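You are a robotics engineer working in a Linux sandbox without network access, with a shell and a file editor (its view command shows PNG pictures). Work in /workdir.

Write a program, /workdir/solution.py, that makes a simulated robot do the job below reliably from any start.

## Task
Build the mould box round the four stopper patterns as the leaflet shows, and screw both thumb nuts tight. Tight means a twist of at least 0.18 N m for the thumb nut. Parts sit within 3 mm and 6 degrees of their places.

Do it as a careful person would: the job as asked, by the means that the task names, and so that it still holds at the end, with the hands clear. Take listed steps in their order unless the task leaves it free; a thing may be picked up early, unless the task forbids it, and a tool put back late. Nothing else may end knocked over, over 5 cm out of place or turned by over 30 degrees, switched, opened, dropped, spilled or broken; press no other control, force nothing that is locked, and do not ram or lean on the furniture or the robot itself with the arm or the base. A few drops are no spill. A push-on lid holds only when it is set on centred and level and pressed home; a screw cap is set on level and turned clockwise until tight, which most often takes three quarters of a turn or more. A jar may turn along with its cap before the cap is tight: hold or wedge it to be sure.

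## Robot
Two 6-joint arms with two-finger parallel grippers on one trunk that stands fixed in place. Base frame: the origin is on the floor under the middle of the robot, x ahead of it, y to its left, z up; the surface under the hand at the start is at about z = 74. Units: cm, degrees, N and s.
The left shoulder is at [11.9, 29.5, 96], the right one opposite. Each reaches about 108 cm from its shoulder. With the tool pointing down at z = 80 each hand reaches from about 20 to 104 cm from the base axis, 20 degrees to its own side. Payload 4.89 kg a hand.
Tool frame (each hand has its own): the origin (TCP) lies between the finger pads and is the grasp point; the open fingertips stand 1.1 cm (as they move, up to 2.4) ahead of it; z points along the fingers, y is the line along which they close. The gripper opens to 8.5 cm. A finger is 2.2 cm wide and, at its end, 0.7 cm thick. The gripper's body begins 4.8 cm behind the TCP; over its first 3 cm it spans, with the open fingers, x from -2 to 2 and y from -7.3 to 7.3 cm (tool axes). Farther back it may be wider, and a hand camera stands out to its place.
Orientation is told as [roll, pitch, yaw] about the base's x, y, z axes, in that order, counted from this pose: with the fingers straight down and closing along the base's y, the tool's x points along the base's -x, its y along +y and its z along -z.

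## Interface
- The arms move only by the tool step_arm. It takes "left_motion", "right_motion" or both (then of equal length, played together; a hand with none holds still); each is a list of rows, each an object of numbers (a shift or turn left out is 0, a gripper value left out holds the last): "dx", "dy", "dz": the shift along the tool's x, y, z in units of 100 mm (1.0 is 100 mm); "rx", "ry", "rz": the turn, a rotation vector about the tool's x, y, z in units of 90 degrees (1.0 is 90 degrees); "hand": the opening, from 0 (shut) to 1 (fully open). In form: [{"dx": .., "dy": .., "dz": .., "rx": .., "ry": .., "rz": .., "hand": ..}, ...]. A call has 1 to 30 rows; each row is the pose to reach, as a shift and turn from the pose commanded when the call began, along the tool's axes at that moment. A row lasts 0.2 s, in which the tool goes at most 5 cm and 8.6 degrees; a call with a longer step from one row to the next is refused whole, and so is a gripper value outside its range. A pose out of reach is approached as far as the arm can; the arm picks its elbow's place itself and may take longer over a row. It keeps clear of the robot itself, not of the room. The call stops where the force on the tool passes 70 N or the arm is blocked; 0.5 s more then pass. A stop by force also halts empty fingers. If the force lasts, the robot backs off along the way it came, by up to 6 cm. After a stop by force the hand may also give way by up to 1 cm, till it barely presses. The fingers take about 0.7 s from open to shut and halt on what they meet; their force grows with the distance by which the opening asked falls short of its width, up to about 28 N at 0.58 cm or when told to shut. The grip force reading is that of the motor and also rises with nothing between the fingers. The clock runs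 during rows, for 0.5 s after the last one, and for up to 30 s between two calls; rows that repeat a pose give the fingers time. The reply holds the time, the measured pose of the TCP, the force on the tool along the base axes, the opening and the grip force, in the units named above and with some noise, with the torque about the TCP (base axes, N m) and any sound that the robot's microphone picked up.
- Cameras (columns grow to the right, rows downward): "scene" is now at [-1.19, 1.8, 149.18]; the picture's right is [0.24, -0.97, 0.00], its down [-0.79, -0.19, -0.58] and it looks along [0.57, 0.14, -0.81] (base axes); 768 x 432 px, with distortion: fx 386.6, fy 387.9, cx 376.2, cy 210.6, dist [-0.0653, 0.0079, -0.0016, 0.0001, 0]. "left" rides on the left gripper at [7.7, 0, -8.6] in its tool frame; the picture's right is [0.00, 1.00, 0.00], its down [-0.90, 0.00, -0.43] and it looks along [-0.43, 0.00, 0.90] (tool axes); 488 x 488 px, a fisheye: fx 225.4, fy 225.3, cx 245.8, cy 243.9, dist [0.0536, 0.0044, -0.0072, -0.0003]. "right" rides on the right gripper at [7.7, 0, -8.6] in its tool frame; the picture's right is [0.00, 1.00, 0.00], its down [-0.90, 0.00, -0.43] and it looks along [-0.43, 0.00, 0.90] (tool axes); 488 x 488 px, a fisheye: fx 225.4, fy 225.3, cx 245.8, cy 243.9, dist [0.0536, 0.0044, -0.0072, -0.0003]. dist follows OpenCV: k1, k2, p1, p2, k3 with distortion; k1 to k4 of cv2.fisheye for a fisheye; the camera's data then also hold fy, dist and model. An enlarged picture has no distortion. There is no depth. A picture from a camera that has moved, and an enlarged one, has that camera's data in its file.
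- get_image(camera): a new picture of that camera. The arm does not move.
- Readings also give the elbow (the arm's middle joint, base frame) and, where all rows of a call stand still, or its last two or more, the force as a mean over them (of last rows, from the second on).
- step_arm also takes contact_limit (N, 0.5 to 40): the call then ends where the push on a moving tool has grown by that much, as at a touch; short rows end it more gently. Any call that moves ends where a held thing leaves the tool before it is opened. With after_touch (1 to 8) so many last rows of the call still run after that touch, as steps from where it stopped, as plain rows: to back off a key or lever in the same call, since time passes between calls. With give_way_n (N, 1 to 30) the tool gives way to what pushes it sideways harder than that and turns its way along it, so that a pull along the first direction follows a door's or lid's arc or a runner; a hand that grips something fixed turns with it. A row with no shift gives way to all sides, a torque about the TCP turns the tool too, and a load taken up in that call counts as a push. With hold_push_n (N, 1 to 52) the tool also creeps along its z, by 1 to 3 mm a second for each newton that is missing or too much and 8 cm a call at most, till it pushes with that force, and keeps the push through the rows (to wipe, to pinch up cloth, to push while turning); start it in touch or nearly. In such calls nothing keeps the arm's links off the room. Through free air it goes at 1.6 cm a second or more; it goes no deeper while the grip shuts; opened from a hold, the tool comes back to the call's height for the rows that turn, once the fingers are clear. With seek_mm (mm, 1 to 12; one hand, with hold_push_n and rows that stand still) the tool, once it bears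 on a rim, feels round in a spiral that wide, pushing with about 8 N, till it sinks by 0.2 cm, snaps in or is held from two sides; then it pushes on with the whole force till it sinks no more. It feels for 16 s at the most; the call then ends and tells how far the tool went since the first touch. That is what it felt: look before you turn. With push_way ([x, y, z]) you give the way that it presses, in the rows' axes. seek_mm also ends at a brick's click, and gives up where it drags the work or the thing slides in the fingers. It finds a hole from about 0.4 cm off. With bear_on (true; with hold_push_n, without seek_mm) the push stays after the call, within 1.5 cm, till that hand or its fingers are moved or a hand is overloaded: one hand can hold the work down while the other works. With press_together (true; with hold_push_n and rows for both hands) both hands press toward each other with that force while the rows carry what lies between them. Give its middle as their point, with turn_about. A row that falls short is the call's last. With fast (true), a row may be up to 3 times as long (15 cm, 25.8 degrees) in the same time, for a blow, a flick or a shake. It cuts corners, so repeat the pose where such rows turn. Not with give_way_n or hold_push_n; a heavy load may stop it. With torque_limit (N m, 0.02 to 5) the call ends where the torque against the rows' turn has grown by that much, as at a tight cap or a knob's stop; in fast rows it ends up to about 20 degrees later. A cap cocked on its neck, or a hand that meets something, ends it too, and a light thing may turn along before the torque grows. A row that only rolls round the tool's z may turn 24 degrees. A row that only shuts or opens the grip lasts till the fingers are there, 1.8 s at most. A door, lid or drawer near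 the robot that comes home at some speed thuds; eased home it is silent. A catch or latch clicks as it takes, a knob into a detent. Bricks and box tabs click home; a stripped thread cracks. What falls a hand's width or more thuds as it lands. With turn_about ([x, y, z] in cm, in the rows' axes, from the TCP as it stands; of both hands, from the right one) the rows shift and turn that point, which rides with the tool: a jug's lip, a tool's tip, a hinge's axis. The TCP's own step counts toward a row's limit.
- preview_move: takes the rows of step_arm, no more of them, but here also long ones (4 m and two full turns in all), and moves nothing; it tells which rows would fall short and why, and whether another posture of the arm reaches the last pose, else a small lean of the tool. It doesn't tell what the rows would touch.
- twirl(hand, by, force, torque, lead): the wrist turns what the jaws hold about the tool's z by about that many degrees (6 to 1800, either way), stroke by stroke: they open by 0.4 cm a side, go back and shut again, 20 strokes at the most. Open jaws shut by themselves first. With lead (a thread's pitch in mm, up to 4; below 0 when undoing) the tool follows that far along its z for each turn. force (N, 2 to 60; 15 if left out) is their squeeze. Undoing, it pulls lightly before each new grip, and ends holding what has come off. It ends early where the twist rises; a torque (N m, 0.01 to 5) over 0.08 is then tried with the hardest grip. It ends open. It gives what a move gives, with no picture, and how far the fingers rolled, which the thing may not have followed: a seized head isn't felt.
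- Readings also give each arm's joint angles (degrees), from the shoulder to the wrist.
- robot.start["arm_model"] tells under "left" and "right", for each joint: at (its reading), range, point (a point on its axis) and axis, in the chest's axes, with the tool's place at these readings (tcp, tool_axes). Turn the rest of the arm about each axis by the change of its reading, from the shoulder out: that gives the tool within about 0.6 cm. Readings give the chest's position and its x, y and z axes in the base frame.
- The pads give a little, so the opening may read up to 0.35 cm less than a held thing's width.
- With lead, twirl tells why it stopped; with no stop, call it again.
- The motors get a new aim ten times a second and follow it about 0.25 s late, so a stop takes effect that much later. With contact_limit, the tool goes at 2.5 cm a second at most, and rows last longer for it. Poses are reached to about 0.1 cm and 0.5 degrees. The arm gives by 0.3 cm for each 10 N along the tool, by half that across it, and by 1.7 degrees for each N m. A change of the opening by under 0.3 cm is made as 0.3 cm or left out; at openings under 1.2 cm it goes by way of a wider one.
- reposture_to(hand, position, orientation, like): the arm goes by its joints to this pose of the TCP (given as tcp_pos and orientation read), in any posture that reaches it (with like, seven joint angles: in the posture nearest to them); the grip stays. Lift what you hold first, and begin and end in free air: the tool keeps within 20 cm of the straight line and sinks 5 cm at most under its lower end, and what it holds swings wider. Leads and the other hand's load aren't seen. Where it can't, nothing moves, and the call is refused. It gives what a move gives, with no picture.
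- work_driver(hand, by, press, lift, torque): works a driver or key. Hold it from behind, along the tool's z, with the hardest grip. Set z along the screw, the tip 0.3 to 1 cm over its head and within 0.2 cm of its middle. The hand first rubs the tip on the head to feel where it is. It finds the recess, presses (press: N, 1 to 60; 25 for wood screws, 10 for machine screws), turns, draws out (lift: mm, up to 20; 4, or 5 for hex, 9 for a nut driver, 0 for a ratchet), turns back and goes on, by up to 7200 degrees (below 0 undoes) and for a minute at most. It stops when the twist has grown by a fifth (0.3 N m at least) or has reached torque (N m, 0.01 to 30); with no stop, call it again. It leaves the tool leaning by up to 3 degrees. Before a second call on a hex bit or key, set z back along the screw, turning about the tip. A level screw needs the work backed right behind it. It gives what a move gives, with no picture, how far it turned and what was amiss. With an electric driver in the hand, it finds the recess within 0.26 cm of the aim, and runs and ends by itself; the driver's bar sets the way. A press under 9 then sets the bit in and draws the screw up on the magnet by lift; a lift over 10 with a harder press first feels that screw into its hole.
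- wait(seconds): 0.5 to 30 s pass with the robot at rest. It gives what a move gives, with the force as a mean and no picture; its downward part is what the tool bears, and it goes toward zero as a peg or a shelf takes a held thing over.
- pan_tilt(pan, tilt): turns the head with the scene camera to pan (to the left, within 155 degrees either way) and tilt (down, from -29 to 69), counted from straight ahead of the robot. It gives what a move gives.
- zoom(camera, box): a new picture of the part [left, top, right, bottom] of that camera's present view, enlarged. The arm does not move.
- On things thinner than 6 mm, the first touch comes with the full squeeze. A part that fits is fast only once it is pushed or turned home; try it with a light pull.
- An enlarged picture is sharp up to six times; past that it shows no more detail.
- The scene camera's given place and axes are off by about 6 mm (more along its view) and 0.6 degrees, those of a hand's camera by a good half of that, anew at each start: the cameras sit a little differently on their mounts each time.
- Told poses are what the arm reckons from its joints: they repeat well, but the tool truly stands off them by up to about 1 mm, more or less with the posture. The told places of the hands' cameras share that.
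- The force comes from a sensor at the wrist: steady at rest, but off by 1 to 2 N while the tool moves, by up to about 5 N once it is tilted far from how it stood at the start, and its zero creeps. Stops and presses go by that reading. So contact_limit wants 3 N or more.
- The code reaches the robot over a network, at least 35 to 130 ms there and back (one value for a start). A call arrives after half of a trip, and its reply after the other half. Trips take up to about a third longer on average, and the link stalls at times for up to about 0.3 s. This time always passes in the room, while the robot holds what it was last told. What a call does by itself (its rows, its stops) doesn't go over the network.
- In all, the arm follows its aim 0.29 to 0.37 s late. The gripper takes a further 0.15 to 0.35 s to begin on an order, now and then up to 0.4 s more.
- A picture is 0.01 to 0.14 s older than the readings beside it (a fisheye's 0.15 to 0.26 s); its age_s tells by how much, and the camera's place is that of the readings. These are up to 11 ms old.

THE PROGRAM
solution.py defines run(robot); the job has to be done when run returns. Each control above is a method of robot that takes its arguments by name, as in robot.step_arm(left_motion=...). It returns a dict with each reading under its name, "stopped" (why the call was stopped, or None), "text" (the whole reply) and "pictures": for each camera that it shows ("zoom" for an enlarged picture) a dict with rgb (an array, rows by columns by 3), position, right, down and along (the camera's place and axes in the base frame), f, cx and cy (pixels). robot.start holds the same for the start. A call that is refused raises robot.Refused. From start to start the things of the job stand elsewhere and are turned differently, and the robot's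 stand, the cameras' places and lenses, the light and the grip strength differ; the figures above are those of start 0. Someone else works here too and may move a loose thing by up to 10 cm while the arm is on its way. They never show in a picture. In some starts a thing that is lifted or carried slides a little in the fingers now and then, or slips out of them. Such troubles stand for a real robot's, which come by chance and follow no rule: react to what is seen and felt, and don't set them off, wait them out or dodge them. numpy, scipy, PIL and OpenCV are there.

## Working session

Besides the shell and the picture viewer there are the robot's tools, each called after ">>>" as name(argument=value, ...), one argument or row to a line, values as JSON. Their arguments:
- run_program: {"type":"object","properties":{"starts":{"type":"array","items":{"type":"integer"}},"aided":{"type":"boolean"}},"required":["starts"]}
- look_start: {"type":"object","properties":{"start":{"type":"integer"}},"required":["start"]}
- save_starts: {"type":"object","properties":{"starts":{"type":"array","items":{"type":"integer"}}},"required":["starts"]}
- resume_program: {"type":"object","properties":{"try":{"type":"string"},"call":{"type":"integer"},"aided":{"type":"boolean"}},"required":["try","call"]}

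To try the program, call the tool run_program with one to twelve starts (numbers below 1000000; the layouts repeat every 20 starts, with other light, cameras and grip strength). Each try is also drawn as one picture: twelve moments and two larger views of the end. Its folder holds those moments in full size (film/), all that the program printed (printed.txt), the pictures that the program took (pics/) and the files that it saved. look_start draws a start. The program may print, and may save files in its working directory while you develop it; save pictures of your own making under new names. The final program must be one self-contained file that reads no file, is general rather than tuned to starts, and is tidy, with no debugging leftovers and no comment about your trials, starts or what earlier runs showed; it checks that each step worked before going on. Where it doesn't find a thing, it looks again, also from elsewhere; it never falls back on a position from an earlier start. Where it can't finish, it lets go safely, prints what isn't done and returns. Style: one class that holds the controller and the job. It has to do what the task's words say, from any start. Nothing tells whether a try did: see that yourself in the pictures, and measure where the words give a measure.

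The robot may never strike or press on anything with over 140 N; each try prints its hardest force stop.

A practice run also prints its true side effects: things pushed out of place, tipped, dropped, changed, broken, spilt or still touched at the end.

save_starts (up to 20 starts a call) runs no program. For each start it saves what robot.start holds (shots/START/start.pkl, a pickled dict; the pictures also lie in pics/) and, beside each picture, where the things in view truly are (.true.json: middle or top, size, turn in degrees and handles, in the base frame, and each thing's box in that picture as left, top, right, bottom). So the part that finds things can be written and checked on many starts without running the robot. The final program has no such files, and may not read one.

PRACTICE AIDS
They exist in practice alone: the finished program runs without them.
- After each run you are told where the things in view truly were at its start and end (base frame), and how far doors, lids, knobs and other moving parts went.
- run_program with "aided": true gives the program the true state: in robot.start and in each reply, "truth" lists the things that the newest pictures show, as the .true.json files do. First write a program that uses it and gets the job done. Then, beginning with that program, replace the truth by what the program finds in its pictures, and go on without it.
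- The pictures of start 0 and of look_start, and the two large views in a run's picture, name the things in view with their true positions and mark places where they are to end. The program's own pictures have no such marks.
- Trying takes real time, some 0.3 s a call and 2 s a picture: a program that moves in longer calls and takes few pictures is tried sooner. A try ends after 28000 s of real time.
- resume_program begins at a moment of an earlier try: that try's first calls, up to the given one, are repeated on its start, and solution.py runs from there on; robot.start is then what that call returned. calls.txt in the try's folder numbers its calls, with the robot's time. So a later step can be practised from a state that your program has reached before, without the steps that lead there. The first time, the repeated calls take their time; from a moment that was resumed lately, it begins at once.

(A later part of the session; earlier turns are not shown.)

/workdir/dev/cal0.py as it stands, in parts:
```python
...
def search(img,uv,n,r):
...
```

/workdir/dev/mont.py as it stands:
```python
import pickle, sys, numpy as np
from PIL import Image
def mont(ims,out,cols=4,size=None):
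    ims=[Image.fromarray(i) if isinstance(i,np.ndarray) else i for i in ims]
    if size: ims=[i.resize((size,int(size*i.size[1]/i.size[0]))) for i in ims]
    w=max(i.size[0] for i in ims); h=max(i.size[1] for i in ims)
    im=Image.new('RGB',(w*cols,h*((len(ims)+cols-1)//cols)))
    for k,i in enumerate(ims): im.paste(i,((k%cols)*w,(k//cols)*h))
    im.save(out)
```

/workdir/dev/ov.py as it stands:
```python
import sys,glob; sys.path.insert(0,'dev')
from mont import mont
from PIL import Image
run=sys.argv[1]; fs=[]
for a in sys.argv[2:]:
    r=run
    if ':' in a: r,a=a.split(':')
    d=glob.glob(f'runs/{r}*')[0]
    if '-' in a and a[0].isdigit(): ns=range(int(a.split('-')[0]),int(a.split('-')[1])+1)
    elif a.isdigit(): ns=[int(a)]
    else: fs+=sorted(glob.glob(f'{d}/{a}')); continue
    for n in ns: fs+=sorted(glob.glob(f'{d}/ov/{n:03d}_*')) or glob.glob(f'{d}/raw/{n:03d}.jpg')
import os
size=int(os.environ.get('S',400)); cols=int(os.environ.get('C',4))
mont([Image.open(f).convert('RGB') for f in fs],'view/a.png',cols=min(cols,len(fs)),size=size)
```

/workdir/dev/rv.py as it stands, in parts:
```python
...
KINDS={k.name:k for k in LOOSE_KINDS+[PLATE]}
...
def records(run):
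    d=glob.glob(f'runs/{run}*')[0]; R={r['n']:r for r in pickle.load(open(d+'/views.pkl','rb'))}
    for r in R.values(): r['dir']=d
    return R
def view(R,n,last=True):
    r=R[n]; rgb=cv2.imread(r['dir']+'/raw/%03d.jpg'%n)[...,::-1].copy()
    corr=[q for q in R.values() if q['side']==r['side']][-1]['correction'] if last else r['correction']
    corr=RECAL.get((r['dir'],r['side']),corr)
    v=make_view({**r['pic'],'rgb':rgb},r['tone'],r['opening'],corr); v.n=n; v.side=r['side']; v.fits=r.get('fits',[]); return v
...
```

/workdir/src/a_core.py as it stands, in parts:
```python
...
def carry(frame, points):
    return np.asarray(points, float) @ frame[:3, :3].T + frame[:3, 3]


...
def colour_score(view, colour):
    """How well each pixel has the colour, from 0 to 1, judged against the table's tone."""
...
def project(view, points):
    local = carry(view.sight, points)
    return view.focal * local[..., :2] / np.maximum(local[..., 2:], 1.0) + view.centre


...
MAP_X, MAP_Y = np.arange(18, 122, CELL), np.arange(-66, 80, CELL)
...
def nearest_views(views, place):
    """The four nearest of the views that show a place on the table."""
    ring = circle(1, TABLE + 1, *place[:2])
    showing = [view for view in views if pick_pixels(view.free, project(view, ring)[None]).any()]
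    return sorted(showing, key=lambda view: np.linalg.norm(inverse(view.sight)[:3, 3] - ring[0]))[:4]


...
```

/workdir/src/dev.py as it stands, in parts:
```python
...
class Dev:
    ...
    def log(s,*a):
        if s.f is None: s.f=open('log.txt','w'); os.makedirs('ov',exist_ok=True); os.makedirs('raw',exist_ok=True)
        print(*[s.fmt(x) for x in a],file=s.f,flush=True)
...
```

```bash
cd /workdir && W=300 python dev/drops.py '013*' -wall -bar -nut -funnel
```

```text
## 013_start1
   long wall c829 DROP #290none #314none P(l p-0 s0 r3.2 D) OK
   long wall c989 !989:no long wall was found #378none !1041:no long wall was found #402none !1093:no long wall was found GIVEUP
   clamp bar c1103 DROP #409none #433none #457none !1214:no clamp bar was found #481none !1266:no clamp bar was found #505none !1318:no clamp bar was found GIVEUP
   thumb nut c1351 DROP #520[79.9,-30.0,74.7]t0 #524[79.9,-30.0,74.7]t2 P(r p2 s0 r1.8) P(l p-0 s0 r3.8 D) !1392:slipped out of fingers #535[105.1,57.3,75.4]t90 #539none #563[57.8,-11.3,74.7]t0 #567[57.8,-11.3,74.7]t0 P(l p0 s0 r4.1 D) !1478:slipped out of fingers GIVEUP
## 013_start3
   long wall c493 DROP #184[60.1,27.6,74.3]t93 #188[60.1,27.6,74.2]t90 P(l p-0 s0 r1.1 D) OK
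   long wall c565 DROP #209[91.9,-50.0,74.2]t90 #213none #237none P(l p0 s0 edge r-0.1 D) P(l p-0 s0 r3.2 D) P(l p0 s0 r3.2 D) P(l p-0 s0 r3.2 D) !712:did not go home P(l p0 s0 edge r-0.1 D) P(l p-0 s0 r5.7 D) P(l p-0 s0 r4.9 D) P(l p-0 s0 r5.3 D) P(l p0 s0 r4.5 D) P(l p0 s0 r3.5 D) !729:did not stay i
   long wall c774 !774:left hand met somethin #292[60.1,27.6,74.3]t90 #296[60.1,27.5,74.5]t95 P(l p0 s0 edge r-0.1 D) !797:left hand met somethin #302[60.1,27.6,74.3]t90 #306[60.1,27.6,74.3]t90 P(l p0 s0 edge r-0.1 D) !818:left hand met somethin GIVEUP
   clamp bar c827 DROP #314none #338none #362none !938:no clamp bar was found #386none !990:no clamp bar was found #410none !1042:no clamp bar was found GIVEUP
   thumb nut c1051 !1051:slipped out of fingers #417[63.0,-10.2,74.7]t0 #421[63.0,-10.3,74.8]t1 P(r p-0 s0 r4.5 D) OK
   thumb nut c1100 DROP #436[73.6,24.3,74.7]t180 #440[73.6,24.2,74.6]t179 P(l p-179 s0 r0.9) P(l p-180 s-45 r2.2) P(l p90 s-45 r3.1) SLIDE P(l p-0 s0 r5.8 D) OK
   funnel c1221 DROP #473[48.0,-24.1,75.4]t63 #477[48.0,-24.1,75.4]t62 P(r p62 s-15 r5.9 D) #491[45.7,11.7,75.4]t63 #495[45.7,11.6,75.4]t62 P(l p-62 s15 r4.0 D) OK
   funnel c1421 !1421:no funnel was found #581[61.2,-47.8,76.1]t180 #585none !1481:no funnel was found #609none !1533:no funnel was found GIVEUP
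## 013_start6
   long wall c659 DROP #246none #270[22.,-50.1,75.7]t51 #274none P(l p-0 s0 r2.4 D) SLIDE !794:did not go home SLIDE P(l p-0 s0 r4.5 D) SLIDE !870:did not go home P(l p-0 s0 r4.5 D) SLIDE SLIDE !932:did not go home GIVEUP
   clamp bar c1561 !1561:left arm was stopped o SLIDE P(l p-0 s0 r5.5 D) !1570:is not where it was #617[64.1,20.5,76.3]t1 #621[64.1,20.5,76.3]t2 P(l p0 s0 r6.5 D) !1591:left hand met somethin #626[64.1,20.5,76.3]t4 #630[64.1,20.5,76.3]t1 P(l p-0 s0 r6.5 D) !1611:left hand met somethin #635[64.1,20.5,76
   thumb nut c1648 !1648:base plate was not fou P(l p-0 s0 r5.5 D) P(l p0 s0 r5.8 D) !1660:left hand met somethin #655[63.3,19.4,77.1]t9 #659[63.3,19.4,77.0]t4 P(l p1 s0 r7.2 D) !1681:left hand met somethin #664[63.3,19.4,77.1]t8 #668[63.3,19.4,77.4]t175 P(l p-175 s45 r3.3) !1702:left hand met somethin
   funnel c1720 !1720:base plate was not fou P(l p-0 s15 r4.2 D) !1727:is not where it was #683[64.2,20.5,79.1]t30 #687[64.2,20.5,79.3]t32 P(l p32 s0 r7.6 D) !1750:left hand met somethin #693[64.2,20.5,79.2]t31 #697[64.2,20.5,79.3]t32 P(l p-32 s0 r7.3 D) !1773:left hand met somethin #703[64.2,20.5,79.1
## 013_start7
   long wall c453 DROP #169[55.5,18.9,75.9]t64 #173[55.5,18.9,75.9]t116 P(l p-0 s0 r1.1 D) !523:did not go home P(l p-0 s0 r3.5 D) !535:is not where it was #205[76.9,-6.0,74.3]t92 #209[76.9,-6.0,74.1]t91 P(l p0 s0 edge r1.1 D) !563:fingers missed #215[55.5,18.9,75.9]t116 #219[55.5,18.9,75.9]t117 P(l p0
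   clamp bar c767 !767:no clamp bar was found #322none !819:no clamp bar was found #346none !871:no clamp bar was found GIVEUP
   thumb nut c903 DROP #361[57.4,11.5,76.3]t0 #365[57.5,11.5,76.4]t176 P(l p179 s-45 r-0.1) !922:is not where it was #370[57.3,11.4,76.2]t4 #374[57.3,11.4,76.4]t177 P(l p179 s-45 r-0.1) !940:is not where it was #379[57.3,11.4,76.1]t3 #383[57.3,11.4,76.4]t175 P(l p175 s-45 r-0.1) !961:left hand met some
   funnel c1043 !1043:is not where it was #421[52.2,-29.0,77.2]t178 #425none #449[52.6,-29.5,76.2]t90 #453none #477none !1172:no funnel was found #501[51.7,-28.8,76.9]t175 #505none !1232:no funnel was found #529none !1284:no funnel was found GIVEUP
## 013_start8
   long wall c463 DROP #176[92.6,-59.3,74.5]t90 #180none #204none P(l p-0 s0 r3.2 D) OK
   long wall c566 DROP #219[98.5,-31.3,75.3]t80 #223none #247[21.5,-57.3,75.9]t70 #251none #275none !695:no long wall was found #299none !747:no long wall was found #323none !799:no long wall was found GIVEUP
   thumb nut c831 DROP #338[93.3,51.1,75.4]t90 #342none #366[45.4,-9.0,75.4]t90 #370none P(r p-0 s0 r2.6 D) OK
   thumb nut c990 !990:no thumb nut was found #430[45.6,-9.3,75.4]t90 #434none !1050:no thumb nut was found #458[45.3,-9.0,75.4]t90 #462none !1110:no thumb nut was found GIVEUP
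## 013_start11
   long wall c1011 !1011:right hand met somethi #396[77.2,9.8,76.3]t88 #400[77.2,9.7,76.3]t88 P(r p0 s0 edge r0.1 D) !1038:fingers missed #406[77.5,9.7,76.3]t87 #410[77.5,9.6,76.3]t88 P(l p0 s0 edge r0.3 D) !1062:left hand met somethin #416[78.,9.5,76.6]t68 #420none #444none #468none !1181:no long wall
   clamp bar c1293 !1293:left hand met somethin #522[81.8,11.0,75.7]t2 #526[81.8,11.1,75.7]t2 P(l p0 s0 r-0.1 D) !1316:left hand met somethin #532[81.8,11.0,75.7]t2 #536[81.8,11.0,75.7]t2 P(l p0 s-30 r-0.1 D) !1339:left hand met somethin GIVEUP
   thumb nut c1373 !1373:slipped out of fingers #553[51.9,-19.6,74.7]t0 #557[51.9,-19.6,74.7]t0 P(l p0 s0 r5.9 D) SLIDE OK
   funnel c1446 DROP #578[70.6,-47.6,75.4]t62 #582none #606[71.5,-47.4,76.9]t176 #610none #634[71.5,-47.4,76.9]t176 #638none !1583:no funnel was found #662none !1635:no funnel was found #686[71.4,-47.4,76.8]t174 #690none !1695:no funnel was found GIVEUP
## 013_start12
   long wall c480 DROP #192[86.6,-48.3,74.4]t77 #196none #220none P(l p-0 s0 r2.4 D) SLIDE !617:did not go home SLIDE P(l p-0 s0 r5.8 D) SLIDE !701:did not go home P(l p-0 s0 r5.8 D) !787:did not go home GIVEUP
   clamp bar c934 !934:no clamp bar was found #387none !986:no clamp bar was found #411none !1038:no clamp bar was found GIVEUP
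   funnel c1121 DROP #441[66.9,-1.5,75.4]t62 #445[66.9,-1.5,75.4]t62 P(l p-62 s15 r2.0 D) OK
   funnel c1547 !1547:is not where it was #622[60.0,-47.6,75.4]t62 #626none #650[47.8,7.8,82.3]t5 #654[47.8,7.7,82.4]t3 P(l p-3 s0 r2.2 D) #668[47.7,7.7,82.3]t4 #672[47.7,7.6,82.4]t4 P(l p-3 s0 r2.2 D) #686[47.8,7.7,82.3]t4 #690[47.7,7.6,82.4]t3 P(l p-3 s0 r2.2 D) #704[47.7,7.7,82.3]t4 #708[47.7,7.7,82
## 013_start13
   long wall c771 DROP #314[65.0,33.8,78.7]t0 #318[65.0,33.8,78.7]t0 P(l p-0 s0 r3.5 D) OK
   short wall c823 DROP #333[66.2,19.2,75.5]t78 #337[66.2,19.2,75.6]t101 P(l p-0 s0 r3.2 D) OK
   short wall c875 !875:fingers missed #351[66.3,19.1,75.5]t78 #355[66.3,19.1,75.5]t79 P(l p0 s0 edge r0.3 D) !903:fingers missed #361[66.3,19.,75.5]t100 #365[66.3,18.9,75.5]t78 P(l p0 s0 edge r0.3 D) !931:fingers missed GIVEUP
   clamp bar c940 DROP #374[80.6,3.8,74.4]t13 #378[80.5,3.8,74.4]t9 P(l p0 s0 r-0.1 D) SLIDE !983:slipped out of fingers #395none #419none #443none !1099:no clamp bar was found #467none !1151:no clamp bar was found #491none !1203:no clamp bar was found GIVEUP
   thumb nut c1251 !1251:did not go home P(r p-0 s0 r5.8) !1263:right hand met somethi #520[73.8,-11.9,74.7]t0 #524[73.8,-11.9,74.7]t1 P(r p-0 s0 r2.3) !1289:slipped out of fingers #531[73.5,-43.0,74.6]t0 #535[73.5,-43.0,74.7]t1 P(r p1 s0 r5.8) !1309:right hand met somethi #540[73.8,-11.9,74.7]t0 #544[
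## 013_start14
   long wall c669 DROP #259[54.0,28.3,77.7]t51 #263[54.0,28.3,77.6]t52 P(l p0 s0 edge r-0.1 D) P(l p0 s0 r1.6 D) SLIDE OK
   long wall c718 DROP #278[91.3,-52.4,75.3]t86 #282none #306[57.1,26.6,78.6]t7 #310[61.2,18.6,75.9]t94 P(l p0 s0 edge r-0.1 D) P(l p0 s0 edge r0.3 D) !889:did not go home P(l p0 s0 edge r-0.1 D) P(l p-0 s0 r6.2 D) !900:is not where it was #346[80.4,-9.7,75.4]t89 #350none #374[57.1,26.3,78.3]t8 #378non
   clamp bar c1206 !1206:no clamp bar was found #496none !1258:no clamp bar was found #520none !1310:no clamp bar was found GIVEUP
   funnel c1389 DROP #549[53.1,-12.8,75.4]t62 #553[53.0,-12.9,75.4]t62 P(r p62 s-15 r-0.1 D) #567none #591[31.7,12.5,75.4]t63 #595[31.7,12.5,75.4]t62 P(r p62 s-15 r4.7 D) #609none #633[35.8,7.7,75.4]t63 #637[35.8,7.6,75.4]t62 P(r p62 s-15 r5.9 D) #651[40.8,0.1,75.4]t63 #655[40.7,0.1,75.6]t68 P(l p-68 s
## 013_start16
   long wall c552 DROP #206[68.,19.8,76.1]t90 #210[67.9,19.8,76.0]t91 P(l p0 s0 edge r0.3 D) P(l p0 s0 r2.1 D) SLIDE !642:did not go home P(l p0 s0 edge r0.3 D) P(l p-0 s0 r4.4 D) SLIDE SLIDE !725:did not go home P(l p0 s0 edge r0.3 D) P(l p-0 s0 r4.4 D) SLIDE SLIDE SLIDE SLIDE SLIDE !808:did not go ho
   clamp bar c956 !956:no clamp bar was found #377none !1008:no clamp bar was found #401none !1060:no clamp bar was found GIVEUP
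   funnel c1149 DROP #433[75.0,-56.8,75.4]t62 #437none #461none #485none !1269:no funnel was found #509[76.7,-57.7,76.1]t180 #513none !1329:no funnel was found #537[76.6,-57.7,76.1]t180 #541none !1389:no funnel was found GIVEUP
## 013_start18
   long wall c812 DROP #334[100.4,-57.4,75.5]t92 #338none #362none #386none !933:no long wall was found #410none !985:no long wall was found #434none !1037:no long wall was found GIVEUP
   clamp bar c1176 !1176:no clamp bar was found #520none !1228:no clamp bar was found #544none !1280:no clamp bar was found GIVEUP
   funnel c1360 DROP #573[70.1,-57.6,75.4]t62 #577[71.6,-57.6,76.1]t179 P(r p-179 s-45 r0.1) !1386:fingers missed #583[71.3,-57.4,76.6]t173 #587[71.2,-57.4,76.3]t170 P(r p170 s-30 r0.1) SLIDE P(r p90 s-45 r3.6 D) !1419:is not where it was #596none #620[61.2,-25.5,76.7]t176 #624[61.9,-26.,77.2]t158 P(r 
## 013_start19
   long wall c475 DROP #180[45.1,54.7,74.3]t85 #184[45.1,54.8,74.2]t89 P(l p0 s0 r1.1 D) OK
   long wall c577 !577:left hand met somethin #216[45.1,54.8,74.2]t91 #220[45.1,54.8,74.1]t90 P(l p0 s0 edge r-0.1 D) !604:slipped out of fingers #227none #251[44.7,55.0,74.3]t89 #255[44.6,55.0,74.1]t90 P(l p0 s0 edge r-0.1 D) SLIDE OK
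   clamp bar c725 DROP #274none #298none #322none !836:no clamp bar was found #346none !888:no clamp bar was found #370none !940:no clamp bar was found GIVEUP
   funnel c1020 DROP #399[67.,-37.9,76.1]t180 #403[66.7,-37.7,76.1]t178 P(r p-180 s-45 r0.5) P(r p90 s-45 r3.3 D) !1063:fingers missed #413[57.6,-15.8,75.4]t62 #417[57.2,-14.7,77.2]t155 P(r p-155 s15 r5.6) !1089:fingers missed #423[56.8,-15.0,77.3]t172 #427[57.2,-14.7,77.1]t154 P(r p155 s-15 r5.4) !111
```

```bash
cd /workdir && cat > dev/slips.py <<'EOF'
import sys,re,glob
for r in sorted(glob.glob('runs/0[01]*_start*')):
    try: L=open(r+'/log.txt').read().split('\n')
    except: continue
    S=[l for l in L if l.startswith('   . ') or l.startswith('=====')]
    kind=''
    for i,l in enumerate(S):
        if l.startswith('====='): kind=l[6:].split(' [')[0]; continue
        if 'left the tool' in l and '(dev)' not in l:
            # back to the closing call
            j=i
            def f(l):
                m=re.search(r' t(\d+) n(\d+) .*?(\[[-\d.,]+\]) \[.*? w (\S+) (\S+)',l); return int(m[1]),int(m[2]),eval(m[3]),float(m[4]),float(m[5])
            while j>0 and not (S[j].startswith('   .') and f(S[j])[1]==1 and f(S[j])[4]>5): j-=1
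            try:
                t0=f(S[j]); out=[f(x) for x in S[j+1:i+1] if x.startswith('   .')]
                d=((out[-1][2][0]-t0[2][0])**2+(out[-1][2][1]-t0[2][1])**2)**.5
                print(r[5:],kind[:10],'calls',len(out),'dt',out[-1][0]-t0[0],[(o[0]-t0[0],o[1]) for o in out][:4],'dz %.1f dxy %.1f'%(out[-1][2][2]-t0[2][2],d))
            except Exception as e: print(r,kind,e)
EOF
python dev/slips.py; grep -h "^survey" runs/013_start{7,12}/log.txt | cut -c1-300; grep -n "clamp bar\|=====" runs/013_start7/log.txt | sed -n '/clamp/,+6p' | head -12 | cut -c1-200
```

```text
009_start0 faceted pa calls 2 dt 4 [(2, 6), (4, 17)] dz 11.6 dxy 9.5
010_start2 drum patte calls 2 dt 4 [(2, 6), (4, 17)] dz 11.5 dxy 8.5
011_start3 thumb nut calls 2 dt 3 [(2, 6), (3, 16)] dz 14.4 dxy 2.9
011_start8 corner pos calls 1 dt 2 [(2, 6)] dz 3.0 dxy 0.1
012_start0 long wall calls 2 dt 4 [(2, 6), (4, 26)] dz 11.0 dxy 6.9
012_start15 short wall calls 2 dt 4 [(2, 6), (4, 12)] dz 11.7 dxy 9.3
012_start2 drum patte calls 2 dt 5 [(2, 6), (5, 17)] dz 12.2 dxy 37.0
012_start2 locating d calls 2 dt 6 [(2, 6), (6, 18)] dz 12.0 dxy 33.6
runs/012_start4 long wall list index out of range
012_start9 long wall calls 1 dt 2 [(2, 6)] dz 3.0 dxy 0.1
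013_start1 locating d calls 2 dt 4 [(2, 6), (4, 16)] dz 11.8 dxy 20.9
013_start1 locating d calls 2 dt 4 [(2, 6), (4, 12)] dz 11.9 dxy 14.1
013_start1 thumb nut calls 2 dt 4 [(2, 6), (4, 19)] dz 11.7 dxy 18.1
013_start1 thumb nut calls 2 dt 3 [(2, 6), (3, 16)] dz 11.5 dxy 11.6
013_start11 thumb nut calls 2 dt 4 [(2, 6), (4, 22)] dz 11.7 dxy 21.6
013_start13 corner pos calls 1 dt 2 [(2, 6)] dz 3.0 dxy 0.0
013_start13 clamp bar calls 5 dt 12 [(2, 5), (4, 3), (7, 11), (10, 19)] dz -4.3 dxy 0.2
013_start13 thumb nut calls 2 dt 5 [(2, 6), (5, 13)] dz 11.4 dxy 7.2
013_start19 long wall calls 1 dt 1 [(1, 6)] dz 1.0 dxy 0.0
013_start3 thumb nut calls 1 dt 2 [(2, 6)] dz 3.0 dxy 0.1
013_start8 corner pos calls 2 dt 4 [(2, 6), (4, 22)] dz 11.5 dxy 16.2
survey plate [52.11,5.44] 88.71 lon0.00(58,32) lon0.00(62,32) sho0.00(67,27) sho0.00(67,37) cla0.91(65,-2) fun0.86(69,-20) bal0.90(66,-39) fac0.90(59,-19) poi0.83(79,-17) dru0.86(61,-31) thu0.88(72,-36) thu0.72(51,-18) cor0.84(90,30) cor0.79(63,50) cor0.77(45,29) cor0.76(63,15) loc0.65(80,-29) loc0.
survey plate [47.85,7.78] 172.29 lon0.00(52,40) lon0.00(57,41) sho0.00(62,36) sho0.00(60,46) cla0.93(73,10) fun0.87(68,-9) bal0.91(85,-23) fac0.78(38,-33) poi0.82(60,-17) dru0.88(58,-9) thu0.87(75,-24) thu0.72(32,-11) cor0.86(80,42) cor0.81(73,26) cor0.80(67,41) cor0.80(60,-4) loc0.66(46,-22) loc0.6
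847:===== clamp bar [0.,0.]
848:plan clamp bar left [65.28,-1.62,75.7] pitch -0.00 slant 0 edge False steps 0 room 1.17 cost 1.60 direct True
851:  fit part #232 clamp bar [65.26,-1.74,75.2] yaw 78.15 d [-0.13,-0.01,0.] [0.,-0.,-0.35] q 0.92 sup 0.80
853:  fit part #233 clamp bar [65.26,-1.77,75.2] yaw 78.16 d [-0.02,-0.,-0.] [-0.,0.,0.01] q 0.00 sup 0.98
856:  fit held #234 clamp bar [65.26,-1.73,75.19] yaw -101.83 d [-0.05,0.,0.] [0.01,0.02,0.1] q 0.00 sup 0.85
857:  fit held #234 clamp bar [65.27,-1.73,75.27] yaw -101.82 d [-0.,0.01,0.08] [0.45,-0.47,0.01] q 0.00 sup 0.87
868:  fit held #241 clamp bar [52.2,5.45,86.08] yaw -91.10 d [-0.03,0.05,-0.02] [5.05,-0.11,-0.1] q 0.00 sup 0.73
872:  fit held #243 clamp bar [52.15,5.45,84.55] yaw -91.60 d [-0.02,0.05,-0.02] [4.96,-0.07,-0.1] q 0.00 sup 0.73
883:  fit seated #244 clamp bar [52.12,5.26,81.27] yaw 88.42 d [-0.,0.01,-0.51] [0.36,1.31,-0.29] q 0.00 sup 0.46
885:  fit seated #245 clamp bar [52.12,5.19,81.4] yaw 88.45 d [-0.07,0.01,-0.38] [-0.29,0.54,-0.26] q 0.00 sup 0.46
887:  fit seated #246 clamp bar [52.1,5.24,81.41] yaw 88.39 d [-0.02,0.02,-0.37] [0.5,0.47,-0.32] q 0.00 sup 0.36
892:   rest clamp bar [66.04,-1.83,74.87] tilt 2.36 yaw 78.24 aloft 0.28 q 0.00 sup 0.25
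```

```bash
cd /workdir && cat >> dev/rv.py <<'EOF'
def search_of(run,n):
    R=records(run+'/' if False else run); s=R[n]['search']; V=[view(R,m) for m in s['views']]
    for v,f in zip(V,s['free']): v.raw_free=v.free; v.free=np.unpackbits(f)[:v.free.size].reshape(v.free.shape).astype(np.float32)
    low=np.unpackbits(s['low'])[:len(MAP_X)*len(MAP_Y)].reshape(len(MAP_X),-1)>0
    return V,KINDS[s['kind']],low,s
def crop(v,point,r,im=None,size=300):
    im=(255*(v.rgb/255.)**.75).astype(np.uint8) if im is None else im
    c=project(v,np.array(point,float)); h=r*v.focal/max(carry(v.sight,np.array(point,float))[2],4)
    k=size/(2*h); return cv2.warpAffine(im,np.array([[k,0,size/2-k*c[0]],[0,k,size/2-k*c[1]]]),(size,size),flags=cv2.INTER_CUBIC)
def show(ims,cols=4,size=300):
    from PIL import Image
    mont([Image.fromarray(i) for i in ims],'view/a.png',cols=cols,size=size)
EOF
sed -i "s#d=glob.glob(f'runs/{run}\*')\[0\]; R=#d=sorted(glob.glob(f'runs/{run}*'))[0]; R=#" dev/rv.py
sed -i "s#d=glob.glob(f'runs/{r}\*')\[0\]#d=sorted(glob.glob(f'runs/{r}*'))[0]#" dev/ov.py
cat > dev/t24.py <<'EOF'
from rv import *
ims=[]
for a in sys.argv[1:]:
    run,n,p=a.split(':'); p=eval(p)
    V,k,low,s=search_of(run,int(n))
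    for v in V[:4] if len(V)==4 else nearest_views(V,p):
        im=(255*(v.rgb/255.)**.75*(.6+.4*v.free[...,None])).astype(np.uint8)
        sc=colour_score(v,k.colour)*v.free
        cs,_=cv2.findContours((sc>.5).astype(np.uint8),cv2.RETR_LIST,cv2.CHAIN_APPROX_NONE)
        c=crop(v,p,max(7,k.size+3),im); m=crop(v,p,max(7,k.size+3),sc)>.5
        c[(m^ndimage.binary_erosion(m))]=(255,0,255); ims.append(c)
show(ims)
EOF
python dev/t24.py 013_start13:94:65.4,0.3,76.7 013_start11:144:63.7,0.6,76.8 013_start16:138:55.6,7,76.8 013_start8:338:45.4,-9,75.4
```

```text
(no output)
```

View /workdir/view/a.png

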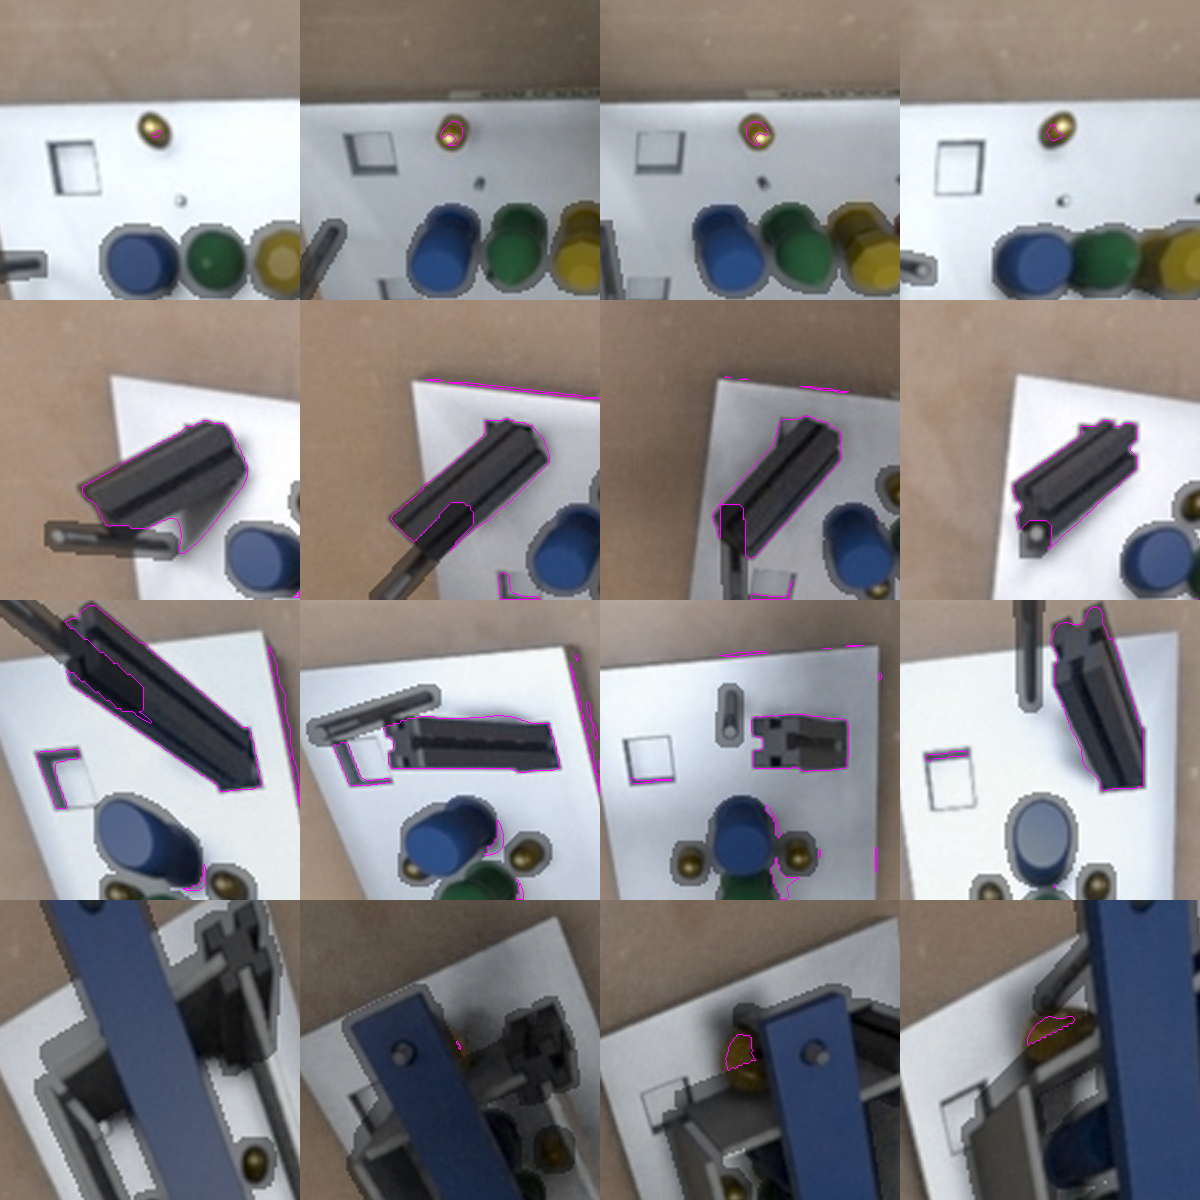

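```bash
cd /workdir && grep -n "fit part" runs/013_start14/log.txt | awk -F'#' '$2+0>=237 && $2+0<=242' | cut -c1-170; grep "fit part" runs/013_start18/log.txt | awk -F'#' '$2+0>=76 && $2+0<=90' | cut -c1-170; grep -n " . 55[5-9] \| . 56[0-3] " runs/013_start7/log.txt | cut -c1-220;  grep -n " . 87[0-5] \| . 86[7-9] " runs/013_start13/log.txt | cut -c1-220; S=300 python dev/ov.py 013_start14 241 242 013_start18:85 013_start18:86 013_start7:210 013_start7:211 013_start13:351 013_start13:357 013_start19:271-274 013_start16:430-433
```

```text
790:  fit part #241 corner post [70.9,29.15,74.96] yaw 149.98 d [0.03,0.,-0.02] [0.,-0.01,-0.] q 0.45 sup 1.00
792:  fit part #242 corner post [70.95,29.14,74.96] yaw 149.99 d [-0.04,-0.,0.02] [-0.,0.,0.] q 0.21 sup 1.00
  fit part #76 drum pattern [93.8,-23.66,75.03] yaw 148.88 d [-0.18,-0.02,0.06] [0.28,-6.7,-1.22] q 0.90 sup 0.96
  fit part #85 drum pattern [93.72,-23.75,75.06] yaw 149.19 d [0.03,-0.,0.02] [-0.02,0.41,0.07] q 0.00 sup 0.48
684:   . 555 l t1031 n9 {'contact_limit': 6} [51.5,23.27,82.19] [-26.4,-2.9,-15.3] e [-0.02,-0.02,0.03] F [-0.2,0.6,0.3] M [-0.07,-0.04,0.09] w 7.43 0.20  
686:   . 557 l t1034 n9 {'contact_limit': 6} [51.12,21.54,78.48] [-26.4,-2.9,-15.3] e [0.03,0.02,0.04] F [-0.6,0.6,0.5] M [-0.07,-0.09,0.11] w 7.43 0.10  
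687:   . 558 l t1036 n6 {'contact_limit': 6} [50.93,21.09,77.48] [-26.4,-2.9,-15.3] e [-0.02,0.05,0.04] F [-0.5,1.2,0.5] M [-0.14,-0.05,0.1] w 7.43 0.00  
688:   . 559 l t1038 n13 {'contact_limit': 4} [50.91,20.89,77.24] [-26.3,-2.9,-15.3] e [0.04,0.28,0.68] F [-0.7,0.3,0.5] M [-0.1,-0.04,0.11] w 7.43 0.00 STOP stopped in row 7 (left hand): touch 
689:   . 560 l t1039 n5  [50.97,21.17,77.67] [-26.4,-2.9,-15.3] e [0.02,0.06,-0.01] F [-0.7,0.3,-0.2] M [-0.07,-0.09,0.09] w 7.43 0.00  
690:   . 561 l t1041 n1  [50.97,21.17,77.68] [-26.4,-2.9,-15.3] e [0.02,0.04,0.] F [-0.8,0.6,-0.3] M [-0.11,-0.11,0.1] w 5.04 0.10  
691:   . 562 l t1042 n1  [50.97,21.17,77.67] [-26.4,-2.9,-15.3] e [0.01,0.03,-0.01] F [-0.7,0.6,-0.3] M [-0.12,-0.1,0.09] w 5.83 0.00  
692:   . 563 l t1044 n6  [51.41,22.56,80.67] [-26.4,-2.9,-15.3] e [0.02,-0.01,-0.01] F [-0.3,-0.1,-0.4] M [-0.03,-0.03,0.07] w 5.83 0.20  
988:   . 867 l t1411 n10 {'contact_limit': 6} [67.59,22.31,80.72] [11.5,-13.,-134.9] e [-0.07,0.06,0.05] F [0.5,1.6,2.] M [-0.16,0.04,0.02] w 7.45 0.00  
990:   . 869 l t1414 n6 {'contact_limit': 6} [67.95,21.74,77.81] [11.8,-12.6,-135.5] e [-0.03,0.01,-0.01] F [0.3,1.6,1.6] M [-0.19,0.01,0.02] w 7.45 0.00  
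991:   . 870 l t1415 n6 {'contact_limit': 6} [68.07,21.63,76.85] [11.8,-12.6,-135.5] e [-0.06,0.04,0.03] F [0.4,1.5,2.] M [-0.13,0.02,0.04] w 7.45 0.10  
992:   . 871 l t1418 n13 {'contact_limit': 4} [68.12,21.48,76.43] [11.5,-12.5,-135.4] e [0.02,0.17,0.56] F [0.1,2.,2.3] M [-0.2,0.04,0.04] w 7.45 0.00 STOP stopped in row 9 (left hand): touch 
993:   . 872 l t1420 n5  [68.11,21.72,76.94] [11.6,-12.5,-135.4] e [-0.02,0.09,0.03] F [0.5,1.5,0.8] M [-0.19,0.04,0.01] w 7.45 0.00  
994:   . 873 l t1421 n1  [68.09,21.75,77.08] [11.6,-12.5,-135.4] e [-0.03,0.1,0.16] F [-0.1,4.,5.] M [-0.24,0.09,0.01] w 5.04 0.90  
995:   . 874 l t1423 n1  [68.08,21.76,77.09] [11.6,-12.6,-135.4] e [-0.03,0.06,0.07] F [0.7,1.5,1.] M [-0.2,0.07,0.01] w 5.85 0.00  
996:   . 875 l t1425 n6  [67.64,22.12,79.89] [11.6,-12.6,-135.4] e [-0.02,-0.,-0.15] F [-0.1,1.4,0.7] M [-0.19,-0.06,0.04] w 5.85 0.10  
```

View /workdir/view/a.png

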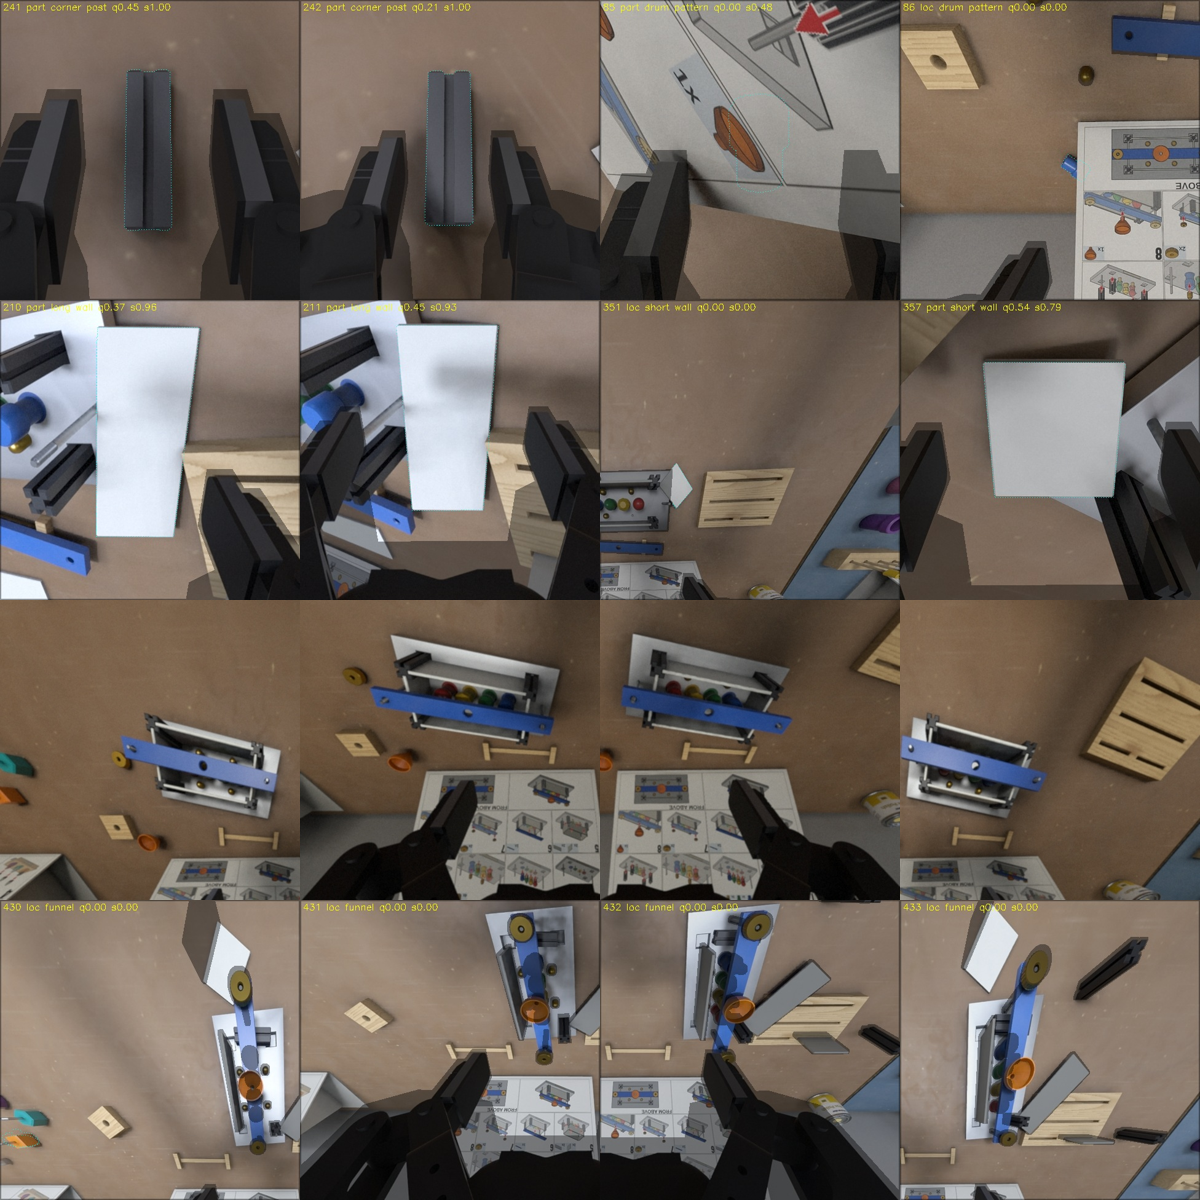

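```bash
cd /workdir && awk '/ \. 6(4[0-9]|5[0-9]|6[0-9]) /,/ \. 67[2-3] /' runs/013_start3/log.txt | sed -n 1,48p | cut -c1-200 | sed -e "s/{'contact_limit': /{/" -e 's/ M \[[^]]*\]//'
```

```text
   . 641 l t1086 n7 {6} [64.01,35.52,83.87] [0.1,0.1,93.6] e [-0.02,-0.02,-0.04] F [-1.3,-2.3,-1.1] w 1.76 0.00  
  fit part #240 short wall [63.89,37.04,74.51] yaw 93.50 d [1.51,0.11,0.01] [-2.47,-0.,-0.02] q 0.87 sup 0.90
plan short wall left [63.72,37.03,77.5] pitch -0.00 slant 0 edge False steps 0 room 3.18 cost 0.22 direct True
   . 643 l t1087 n1  [63.98,35.55,87.81] [0.1,0.1,93.6] e [-0.04,0.02,0.01] F [-1.3,-1.7,-1.8] w 1.76 0.00  
   . 644 l t1089 n6  [63.65,36.99,87.88] [0.1,0.1,93.6] e [0.06,-0.03,-0.02] F [-1.,-2.8,-1.2] w 1.76 0.20  
  fit part #241 short wall [63.86,37.07,74.5] yaw 93.52 d [0.02,0.03,0.] [-0.12,-0.,0.02] q 0.82 sup 0.93
   . 646 l t1092 n6 {6} [63.57,37.05,83.92] [0.1,0.1,93.6] e [0.02,0.,0.01] F [-1.6,-2.9,-0.4] w 1.76 0.00  
  fit part #242 short wall [63.91,37.03,74.51] yaw 93.50 d [-0.04,-0.05,0.] [-0.09,-0.,-0.03] q 0.83 sup 0.91
   . 648 l t1094 n10 {6} [63.55,37.03,81.55] [0.1,0.1,93.6] e [-0.05,0.02,0.02] F [-1.1,-2.,-0.9] w 1.76 0.00  
   . 649 l t1096 n1  [63.54,37.03,81.57] [-0.4,0.1,93.6] e [-0.04,0.01,0.03] F [-1.3,-2.7,0.2] w 0.40 20.60  
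  fit held #243 short wall [63.65,37.,74.48] yaw 93.85 d [0.01,-0.08,0.] [-0.57,0.01,0.13] q 0.00 sup 0.79
  fit held #243 short wall [63.65,37.07,74.49] yaw 93.83 d [0.07,-0.01,0.01] [-0.09,-0.54,-0.03] q 0.00 sup 0.88
   . 651 l t1098 n6 {20} [63.59,37.02,84.53] [-0.4,0.,93.6] e [0.03,-0.,-0.02] F [-1.4,-2.6,-1.5] w 0.40 20.20  
   . 652 l t1102 n19  [59.36,2.15,93.] [0.9,0.1,-0.1] e [-0.03,-0.04,-0.12] F [-1.6,-2.6,-1.3] w 0.40 20.30  
  fit plate #244 base plate [59.4,10.66,74.02] yaw 90.13 d [-0.02,-0.03,-0.03] [0.,-0.,-0.02] q 0.00 sup 0.89
  fit held #245 short wall [59.44,2.21,85.94] yaw -0.11 d [0.,0.03,0.] [0.59,-0.02,-0.22] q 0.00 sup 0.97
   . 655 l t1103 n1  [59.38,2.16,92.91] [0.9,0.1,-0.1] e [-0.04,-0.01,-0.09] F [-1.6,-2.3,-0.7] w 0.40 20.50  
   . 656 l t1106 n7 {6} [59.4,2.18,89.58] [0.5,0.1,-0.1] e [-0.02,0.01,-0.11] F [-1.7,-2.,-0.7] w 0.40 20.60  
  fit plate #246 base plate [59.39,10.66,74.01] yaw 90.14 d [0.,0.01,-0.01] [-0.,0.,0.02] q 0.00 sup 0.88
  fit held #247 short wall [59.16,2.19,82.47] yaw 0.04 d [-0.3,0.02,-0.06] [0.38,2.51,-0.09] q 0.00 sup 0.95
   . 659 l t1113 n30 {8} [58.99,2.14,88.7] [0.5,-2.8,0.2] e [-0.03,-0.04,0.27] F [-1.7,-2.1,0.1] w 0.40 19.90 STOP stopped in row 30 (left hand): touch 
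touch: left 5.82 of 6.00
   . 660 l t1115 n6 {20} [58.98,2.15,90.38] [0.5,-2.8,0.2] e [-0.01,0.02,-0.] F [-2.2,-1.9,-0.9] w 0.40 20.40  
   . 661 l t1118 n9  [43.96,3.06,92.49] [0.9,-0.1,-30.1] e [-0.05,0.05,-0.09] F [-1.5,-1.4,-0.9] w 0.40 20.40  
  fit held #248 short wall [44.08,3.12,85.44] yaw -29.74 d [0.01,0.1,0.01] [1.1,-0.21,0.17] q 0.00 sup 0.93
   . 663 l t1123 n11 {6} [44.,3.07,81.85] [0.5,-0.3,-30.1] e [-0.01,0.06,-0.03] F [-1.5,-1.5,-0.6] w 0.40 20.20  
   . 664 l t1126 n20 {4} [44.04,3.,81.1] [0.5,-0.2,-30.1] e [0.03,-0.01,0.82] F [-1.1,-2.5,-0.1] w 0.40 20.10 STOP stopped in row 13 (left hand): touch 
   . 665 l t1128 n10 {'hold_push_n': 15} [44.07,2.93,81.03] [0.6,-0.3,-30.1] e [0.03,-0.07,-0.07] F [-2.1,-1.4,14.1] w 0.40 20.40  
   . 666 l t1130 n6 {'hold_push_n': 2} [44.02,3.02,81.03] [0.5,-0.3,-30.1] e [-0.05,0.09,0.] F [-1.,-3.2,2.] w 0.40 20.50  
  fit held #249 short wall [44.,3.04,73.98] yaw -30.01 d [-0.03,0.04,0.] [0.58,-0.01,-0.13] q 0.00 sup 0.87
  fit held #249 short wall [44.06,3.04,73.98] yaw -29.85 d [0.06,0.03,-0.01] [0.19,-0.42,0.16] q 0.00 sup 0.97
   . 668 l t1133 n11  [59.44,2.13,92.89] [0.4,-0.2,-0.1] e [0.04,-0.07,-0.15] F [-1.3,-2.6,-1.8] w 0.40 20.50  
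  fit plate #250 base plate [59.35,10.65,74.] yaw 90.12 d [-0.02,0.03,-0.01] [0.,0.,-0.02] q 0.00 sup 0.87
  fit held #251 short wall [59.47,2.14,85.8] yaw -0.08 d [0.01,-0.02,-0.02] [0.01,0.05,-0.26] q 0.00 sup 0.90
   . 671 l t1134 n1  [59.37,2.13,92.82] [-0.1,-0.2,-0.1] e [0.,-0.06,-0.06] F [-0.9,-3.1,-0.7] w 0.40 20.20  
   . 672 l t1137 n7 {6} [59.38,2.13,89.58] [-0.1,-0.3,-0.1] e [0.01,-0.06,-0.04] F [-1.,-2.5,-1.2] w 0.40 19.60  
```

```bash
cd /workdir && awk '/ \. 672 /,/ \. 712 /' runs/013_start3/log.txt | grep -v "n1  \|fit plate" | cut -c1-200 | sed -e "s/{'contact_limit': /{/" -e 's/ M \[[^]]*\]//' -e 's/ e \[[^]]*\]//' -e 's/stopped in row//' | head -40; grep "^survey" runs/013_start3/log.txt | cut -c1-100;  S=400 C=3 python dev/ov.py 013_start3 240 245 247 253 259 265
```

```text
   . 672 l t1137 n7 {6} [59.38,2.13,89.58] [-0.1,-0.3,-0.1] F [-1.,-2.5,-1.2] w 0.40 19.60  
  fit held #253 short wall [59.12,2.12,82.51] yaw 0.01 d [-0.29,0.01,-0.02] [0.16,2.31,-0.16] q 0.00 sup 0.94
   . 675 l t1144 n30 {8} [58.92,2.12,88.67] [0.3,-3.7,0.2] F [-1.9,-2.2,-0.2] w 0.40 19.90 STOP  30 (left hand): touch 
touch: left 5.85 of 6.00
   . 676 l t1146 n6 {20} [58.9,2.14,90.31] [0.3,-3.7,0.2] F [-1.,-2.6,-1.5] w 0.40 21.00  
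   . 677 l t1149 n9  [44.,3.06,92.51] [0.1,-0.3,-29.9] F [-1.2,-2.2,-1.1] w 0.40 20.30  
  fit held #254 short wall [44.07,3.04,85.45] yaw -29.46 d [0.02,0.03,-0.02] [0.21,-0.12,0.15] q 0.00 sup 0.94
   . 679 l t1154 n11 {6} [44.03,3.04,81.78] [0.1,-0.3,-29.9] F [-1.5,-2.2,-0.4] w 0.40 19.70  
   . 680 l t1157 n20 {4} [44.06,3.,81.03] [0.1,-0.3,-29.9] F [-1.4,-1.9,-0.2] w 0.40 19.70 STOP  14 (left hand): touch 
   . 681 l t1160 n10 {'hold_push_n': 15} [44.11,3.01,81.01] [0.1,-0.3,-29.9] F [-3.3,-1.4,14.] w 0.40 20.60  
   . 682 l t1161 n6 {'hold_push_n': 2} [44.04,3.,81.01] [0.2,-0.3,-29.9] F [-1.4,-1.9,1.7] w 0.40 20.30  
  fit held #255 short wall [44.04,3.02,74.02] yaw -29.63 d [-0.,0.01,0.] [0.14,-0.01,0.13] q 0.00 sup 0.89
  fit held #255 short wall [44.09,3.,74.] yaw -29.59 d [0.05,0.01,-0.02] [0.05,-0.35,0.04] q 0.00 sup 0.99
   . 684 l t1164 n11  [59.39,2.25,92.85] [-0.4,-0.3,-0.1] F [-0.9,-2.7,-1.5] w 0.40 20.10  
  fit held #257 short wall [59.46,2.17,85.79] yaw -0.14 d [0.01,-0.02,-0.03] [0.05,-0.03,-0.28] q 0.00 sup 0.92
   . 688 l t1168 n7 {6} [59.41,2.22,89.53] [0.2,-0.2,-0.2] F [-1.6,-2.7,-0.4] w 0.40 21.10  
  fit held #259 short wall [59.11,2.16,82.43] yaw 0.01 d [-0.32,-0.04,-0.09] [-0.24,2.75,-0.14] q 0.00 sup 0.93
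   . 691 l t1175 n30 {8} [59.,2.16,88.69] [0.,-3.1,0.1] F [-2.5,-0.7,6.2] w 0.40 20.20  
   . 692 l t1177 n8 {8} [59.39,2.22,88.] [-0.1,-0.5,0.1] F [-3.9,-0.7,7.2] w 0.40 19.80  
   . 693 l t1179 n16 {8} [59.17,2.21,85.92] [-0.2,0.1,0.] F [-5.1,-2.4,1.9] w 0.40 20.50 STOP  9 (left hand): touch 
touch: left 3.10 of 6.00
   . 694 l t1183 n15 {20} [59.4,2.23,90.21] [-0.3,0.,0.] F [-1.4,-2.6,-2.3] w 0.40 20.60  
   . 695 l t1186 n9  [44.08,2.96,92.4] [0.,-0.2,-30.2] F [-1.2,-2.8,-1.3] w 0.40 20.50  
  fit held #260 short wall [44.75,2.6,85.1] yaw -29.95 d [0.76,0.02,-0.28] [0.32,-2.19,0.] q 0.00 sup 0.52
   . 697 l t1191 n11 {6} [44.12,3.04,81.78] [0.,-0.2,-30.2] F [-1.7,-2.3,-1.2] w 0.40 20.10  
   . 698 l t1192 n20 {4} [44.11,3.02,81.69] [0.,-0.2,-30.2] F [-1.2,-3.1,-0.2] w 0.40 20.50 STOP  3 (left hand): touch 
   . 699 l t1195 n10 {'hold_push_n': 15} [44.16,3.01,81.65] [0.,-0.4,-30.2] F [-2.,-2.6,15.6] w 0.40 20.30  
   . 700 l t1197 n6 {'hold_push_n': 2} [44.13,3.04,81.67] [0.,-0.2,-30.2] F [-1.3,-2.7,1.1] w 0.40 19.80  
  fit held #261 short wall [43.66,3.26,74.05] yaw -29.88 d [-0.49,-0.01,-0.] [0.,-0.01,0.1] q 0.00 sup 0.68
  fit held #261 short wall [44.01,3.03,73.96] yaw -29.89 d [0.42,-0.02,-0.08] [-0.24,-3.17,-0.02] q 0.00 sup 0.74
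   . 702 l t1200 n11  [59.81,2.23,93.58] [0.,-0.7,-0.3] F [-1.4,-2.4,-1.7] w 0.40 20.30  
  fit held #263 short wall [59.56,2.11,85.9] yaw 0.49 d [0.21,-0.05,-0.02] [-0.55,-1.56,0.42] q 0.00 sup 0.72
   . 706 l t1203 n7 {6} [59.82,2.19,90.21] [0.,-0.7,0.2] F [-1.2,-2.3,-1.3] w 0.40 20.20  
  fit held #265 short wall [59.18,2.21,82.41] yaw 0.97 d [-0.18,0.06,-0.15] [1.26,1.82,0.4] q 0.00 sup 0.75
   . 709 l t1210 n30 {8} [59.48,2.22,89.] [-0.1,-2.9,0.2] F [-1.6,-1.9,-1.5] w 0.40 20.40  
   . 710 l t1213 n9 {8} [59.91,2.22,88.56] [-0.1,-0.2,-0.2] F [-1.5,-2.3,-0.6] w 0.40 20.10  
   . 711 l t1215 n16 {8} [59.87,2.16,86.5] [-0.1,-0.7,-0.2] F [-1.4,-2.2,-0.7] w 0.40 20.50 STOP  10 (left hand): touch 
touch: left 3.04 of 6.00
   . 712 l t1219 n15 {20} [59.88,2.19,90.99] [0.3,-0.1,-0.2] F [-1.1,-2.,-1.4] w 0.40 19.80  
survey plate [59.35,10.65] 90.13 lon0.00(55,41) lon0.00(59,41) sho0.00(64,37) sho0.00(63,46) cla0.92
```

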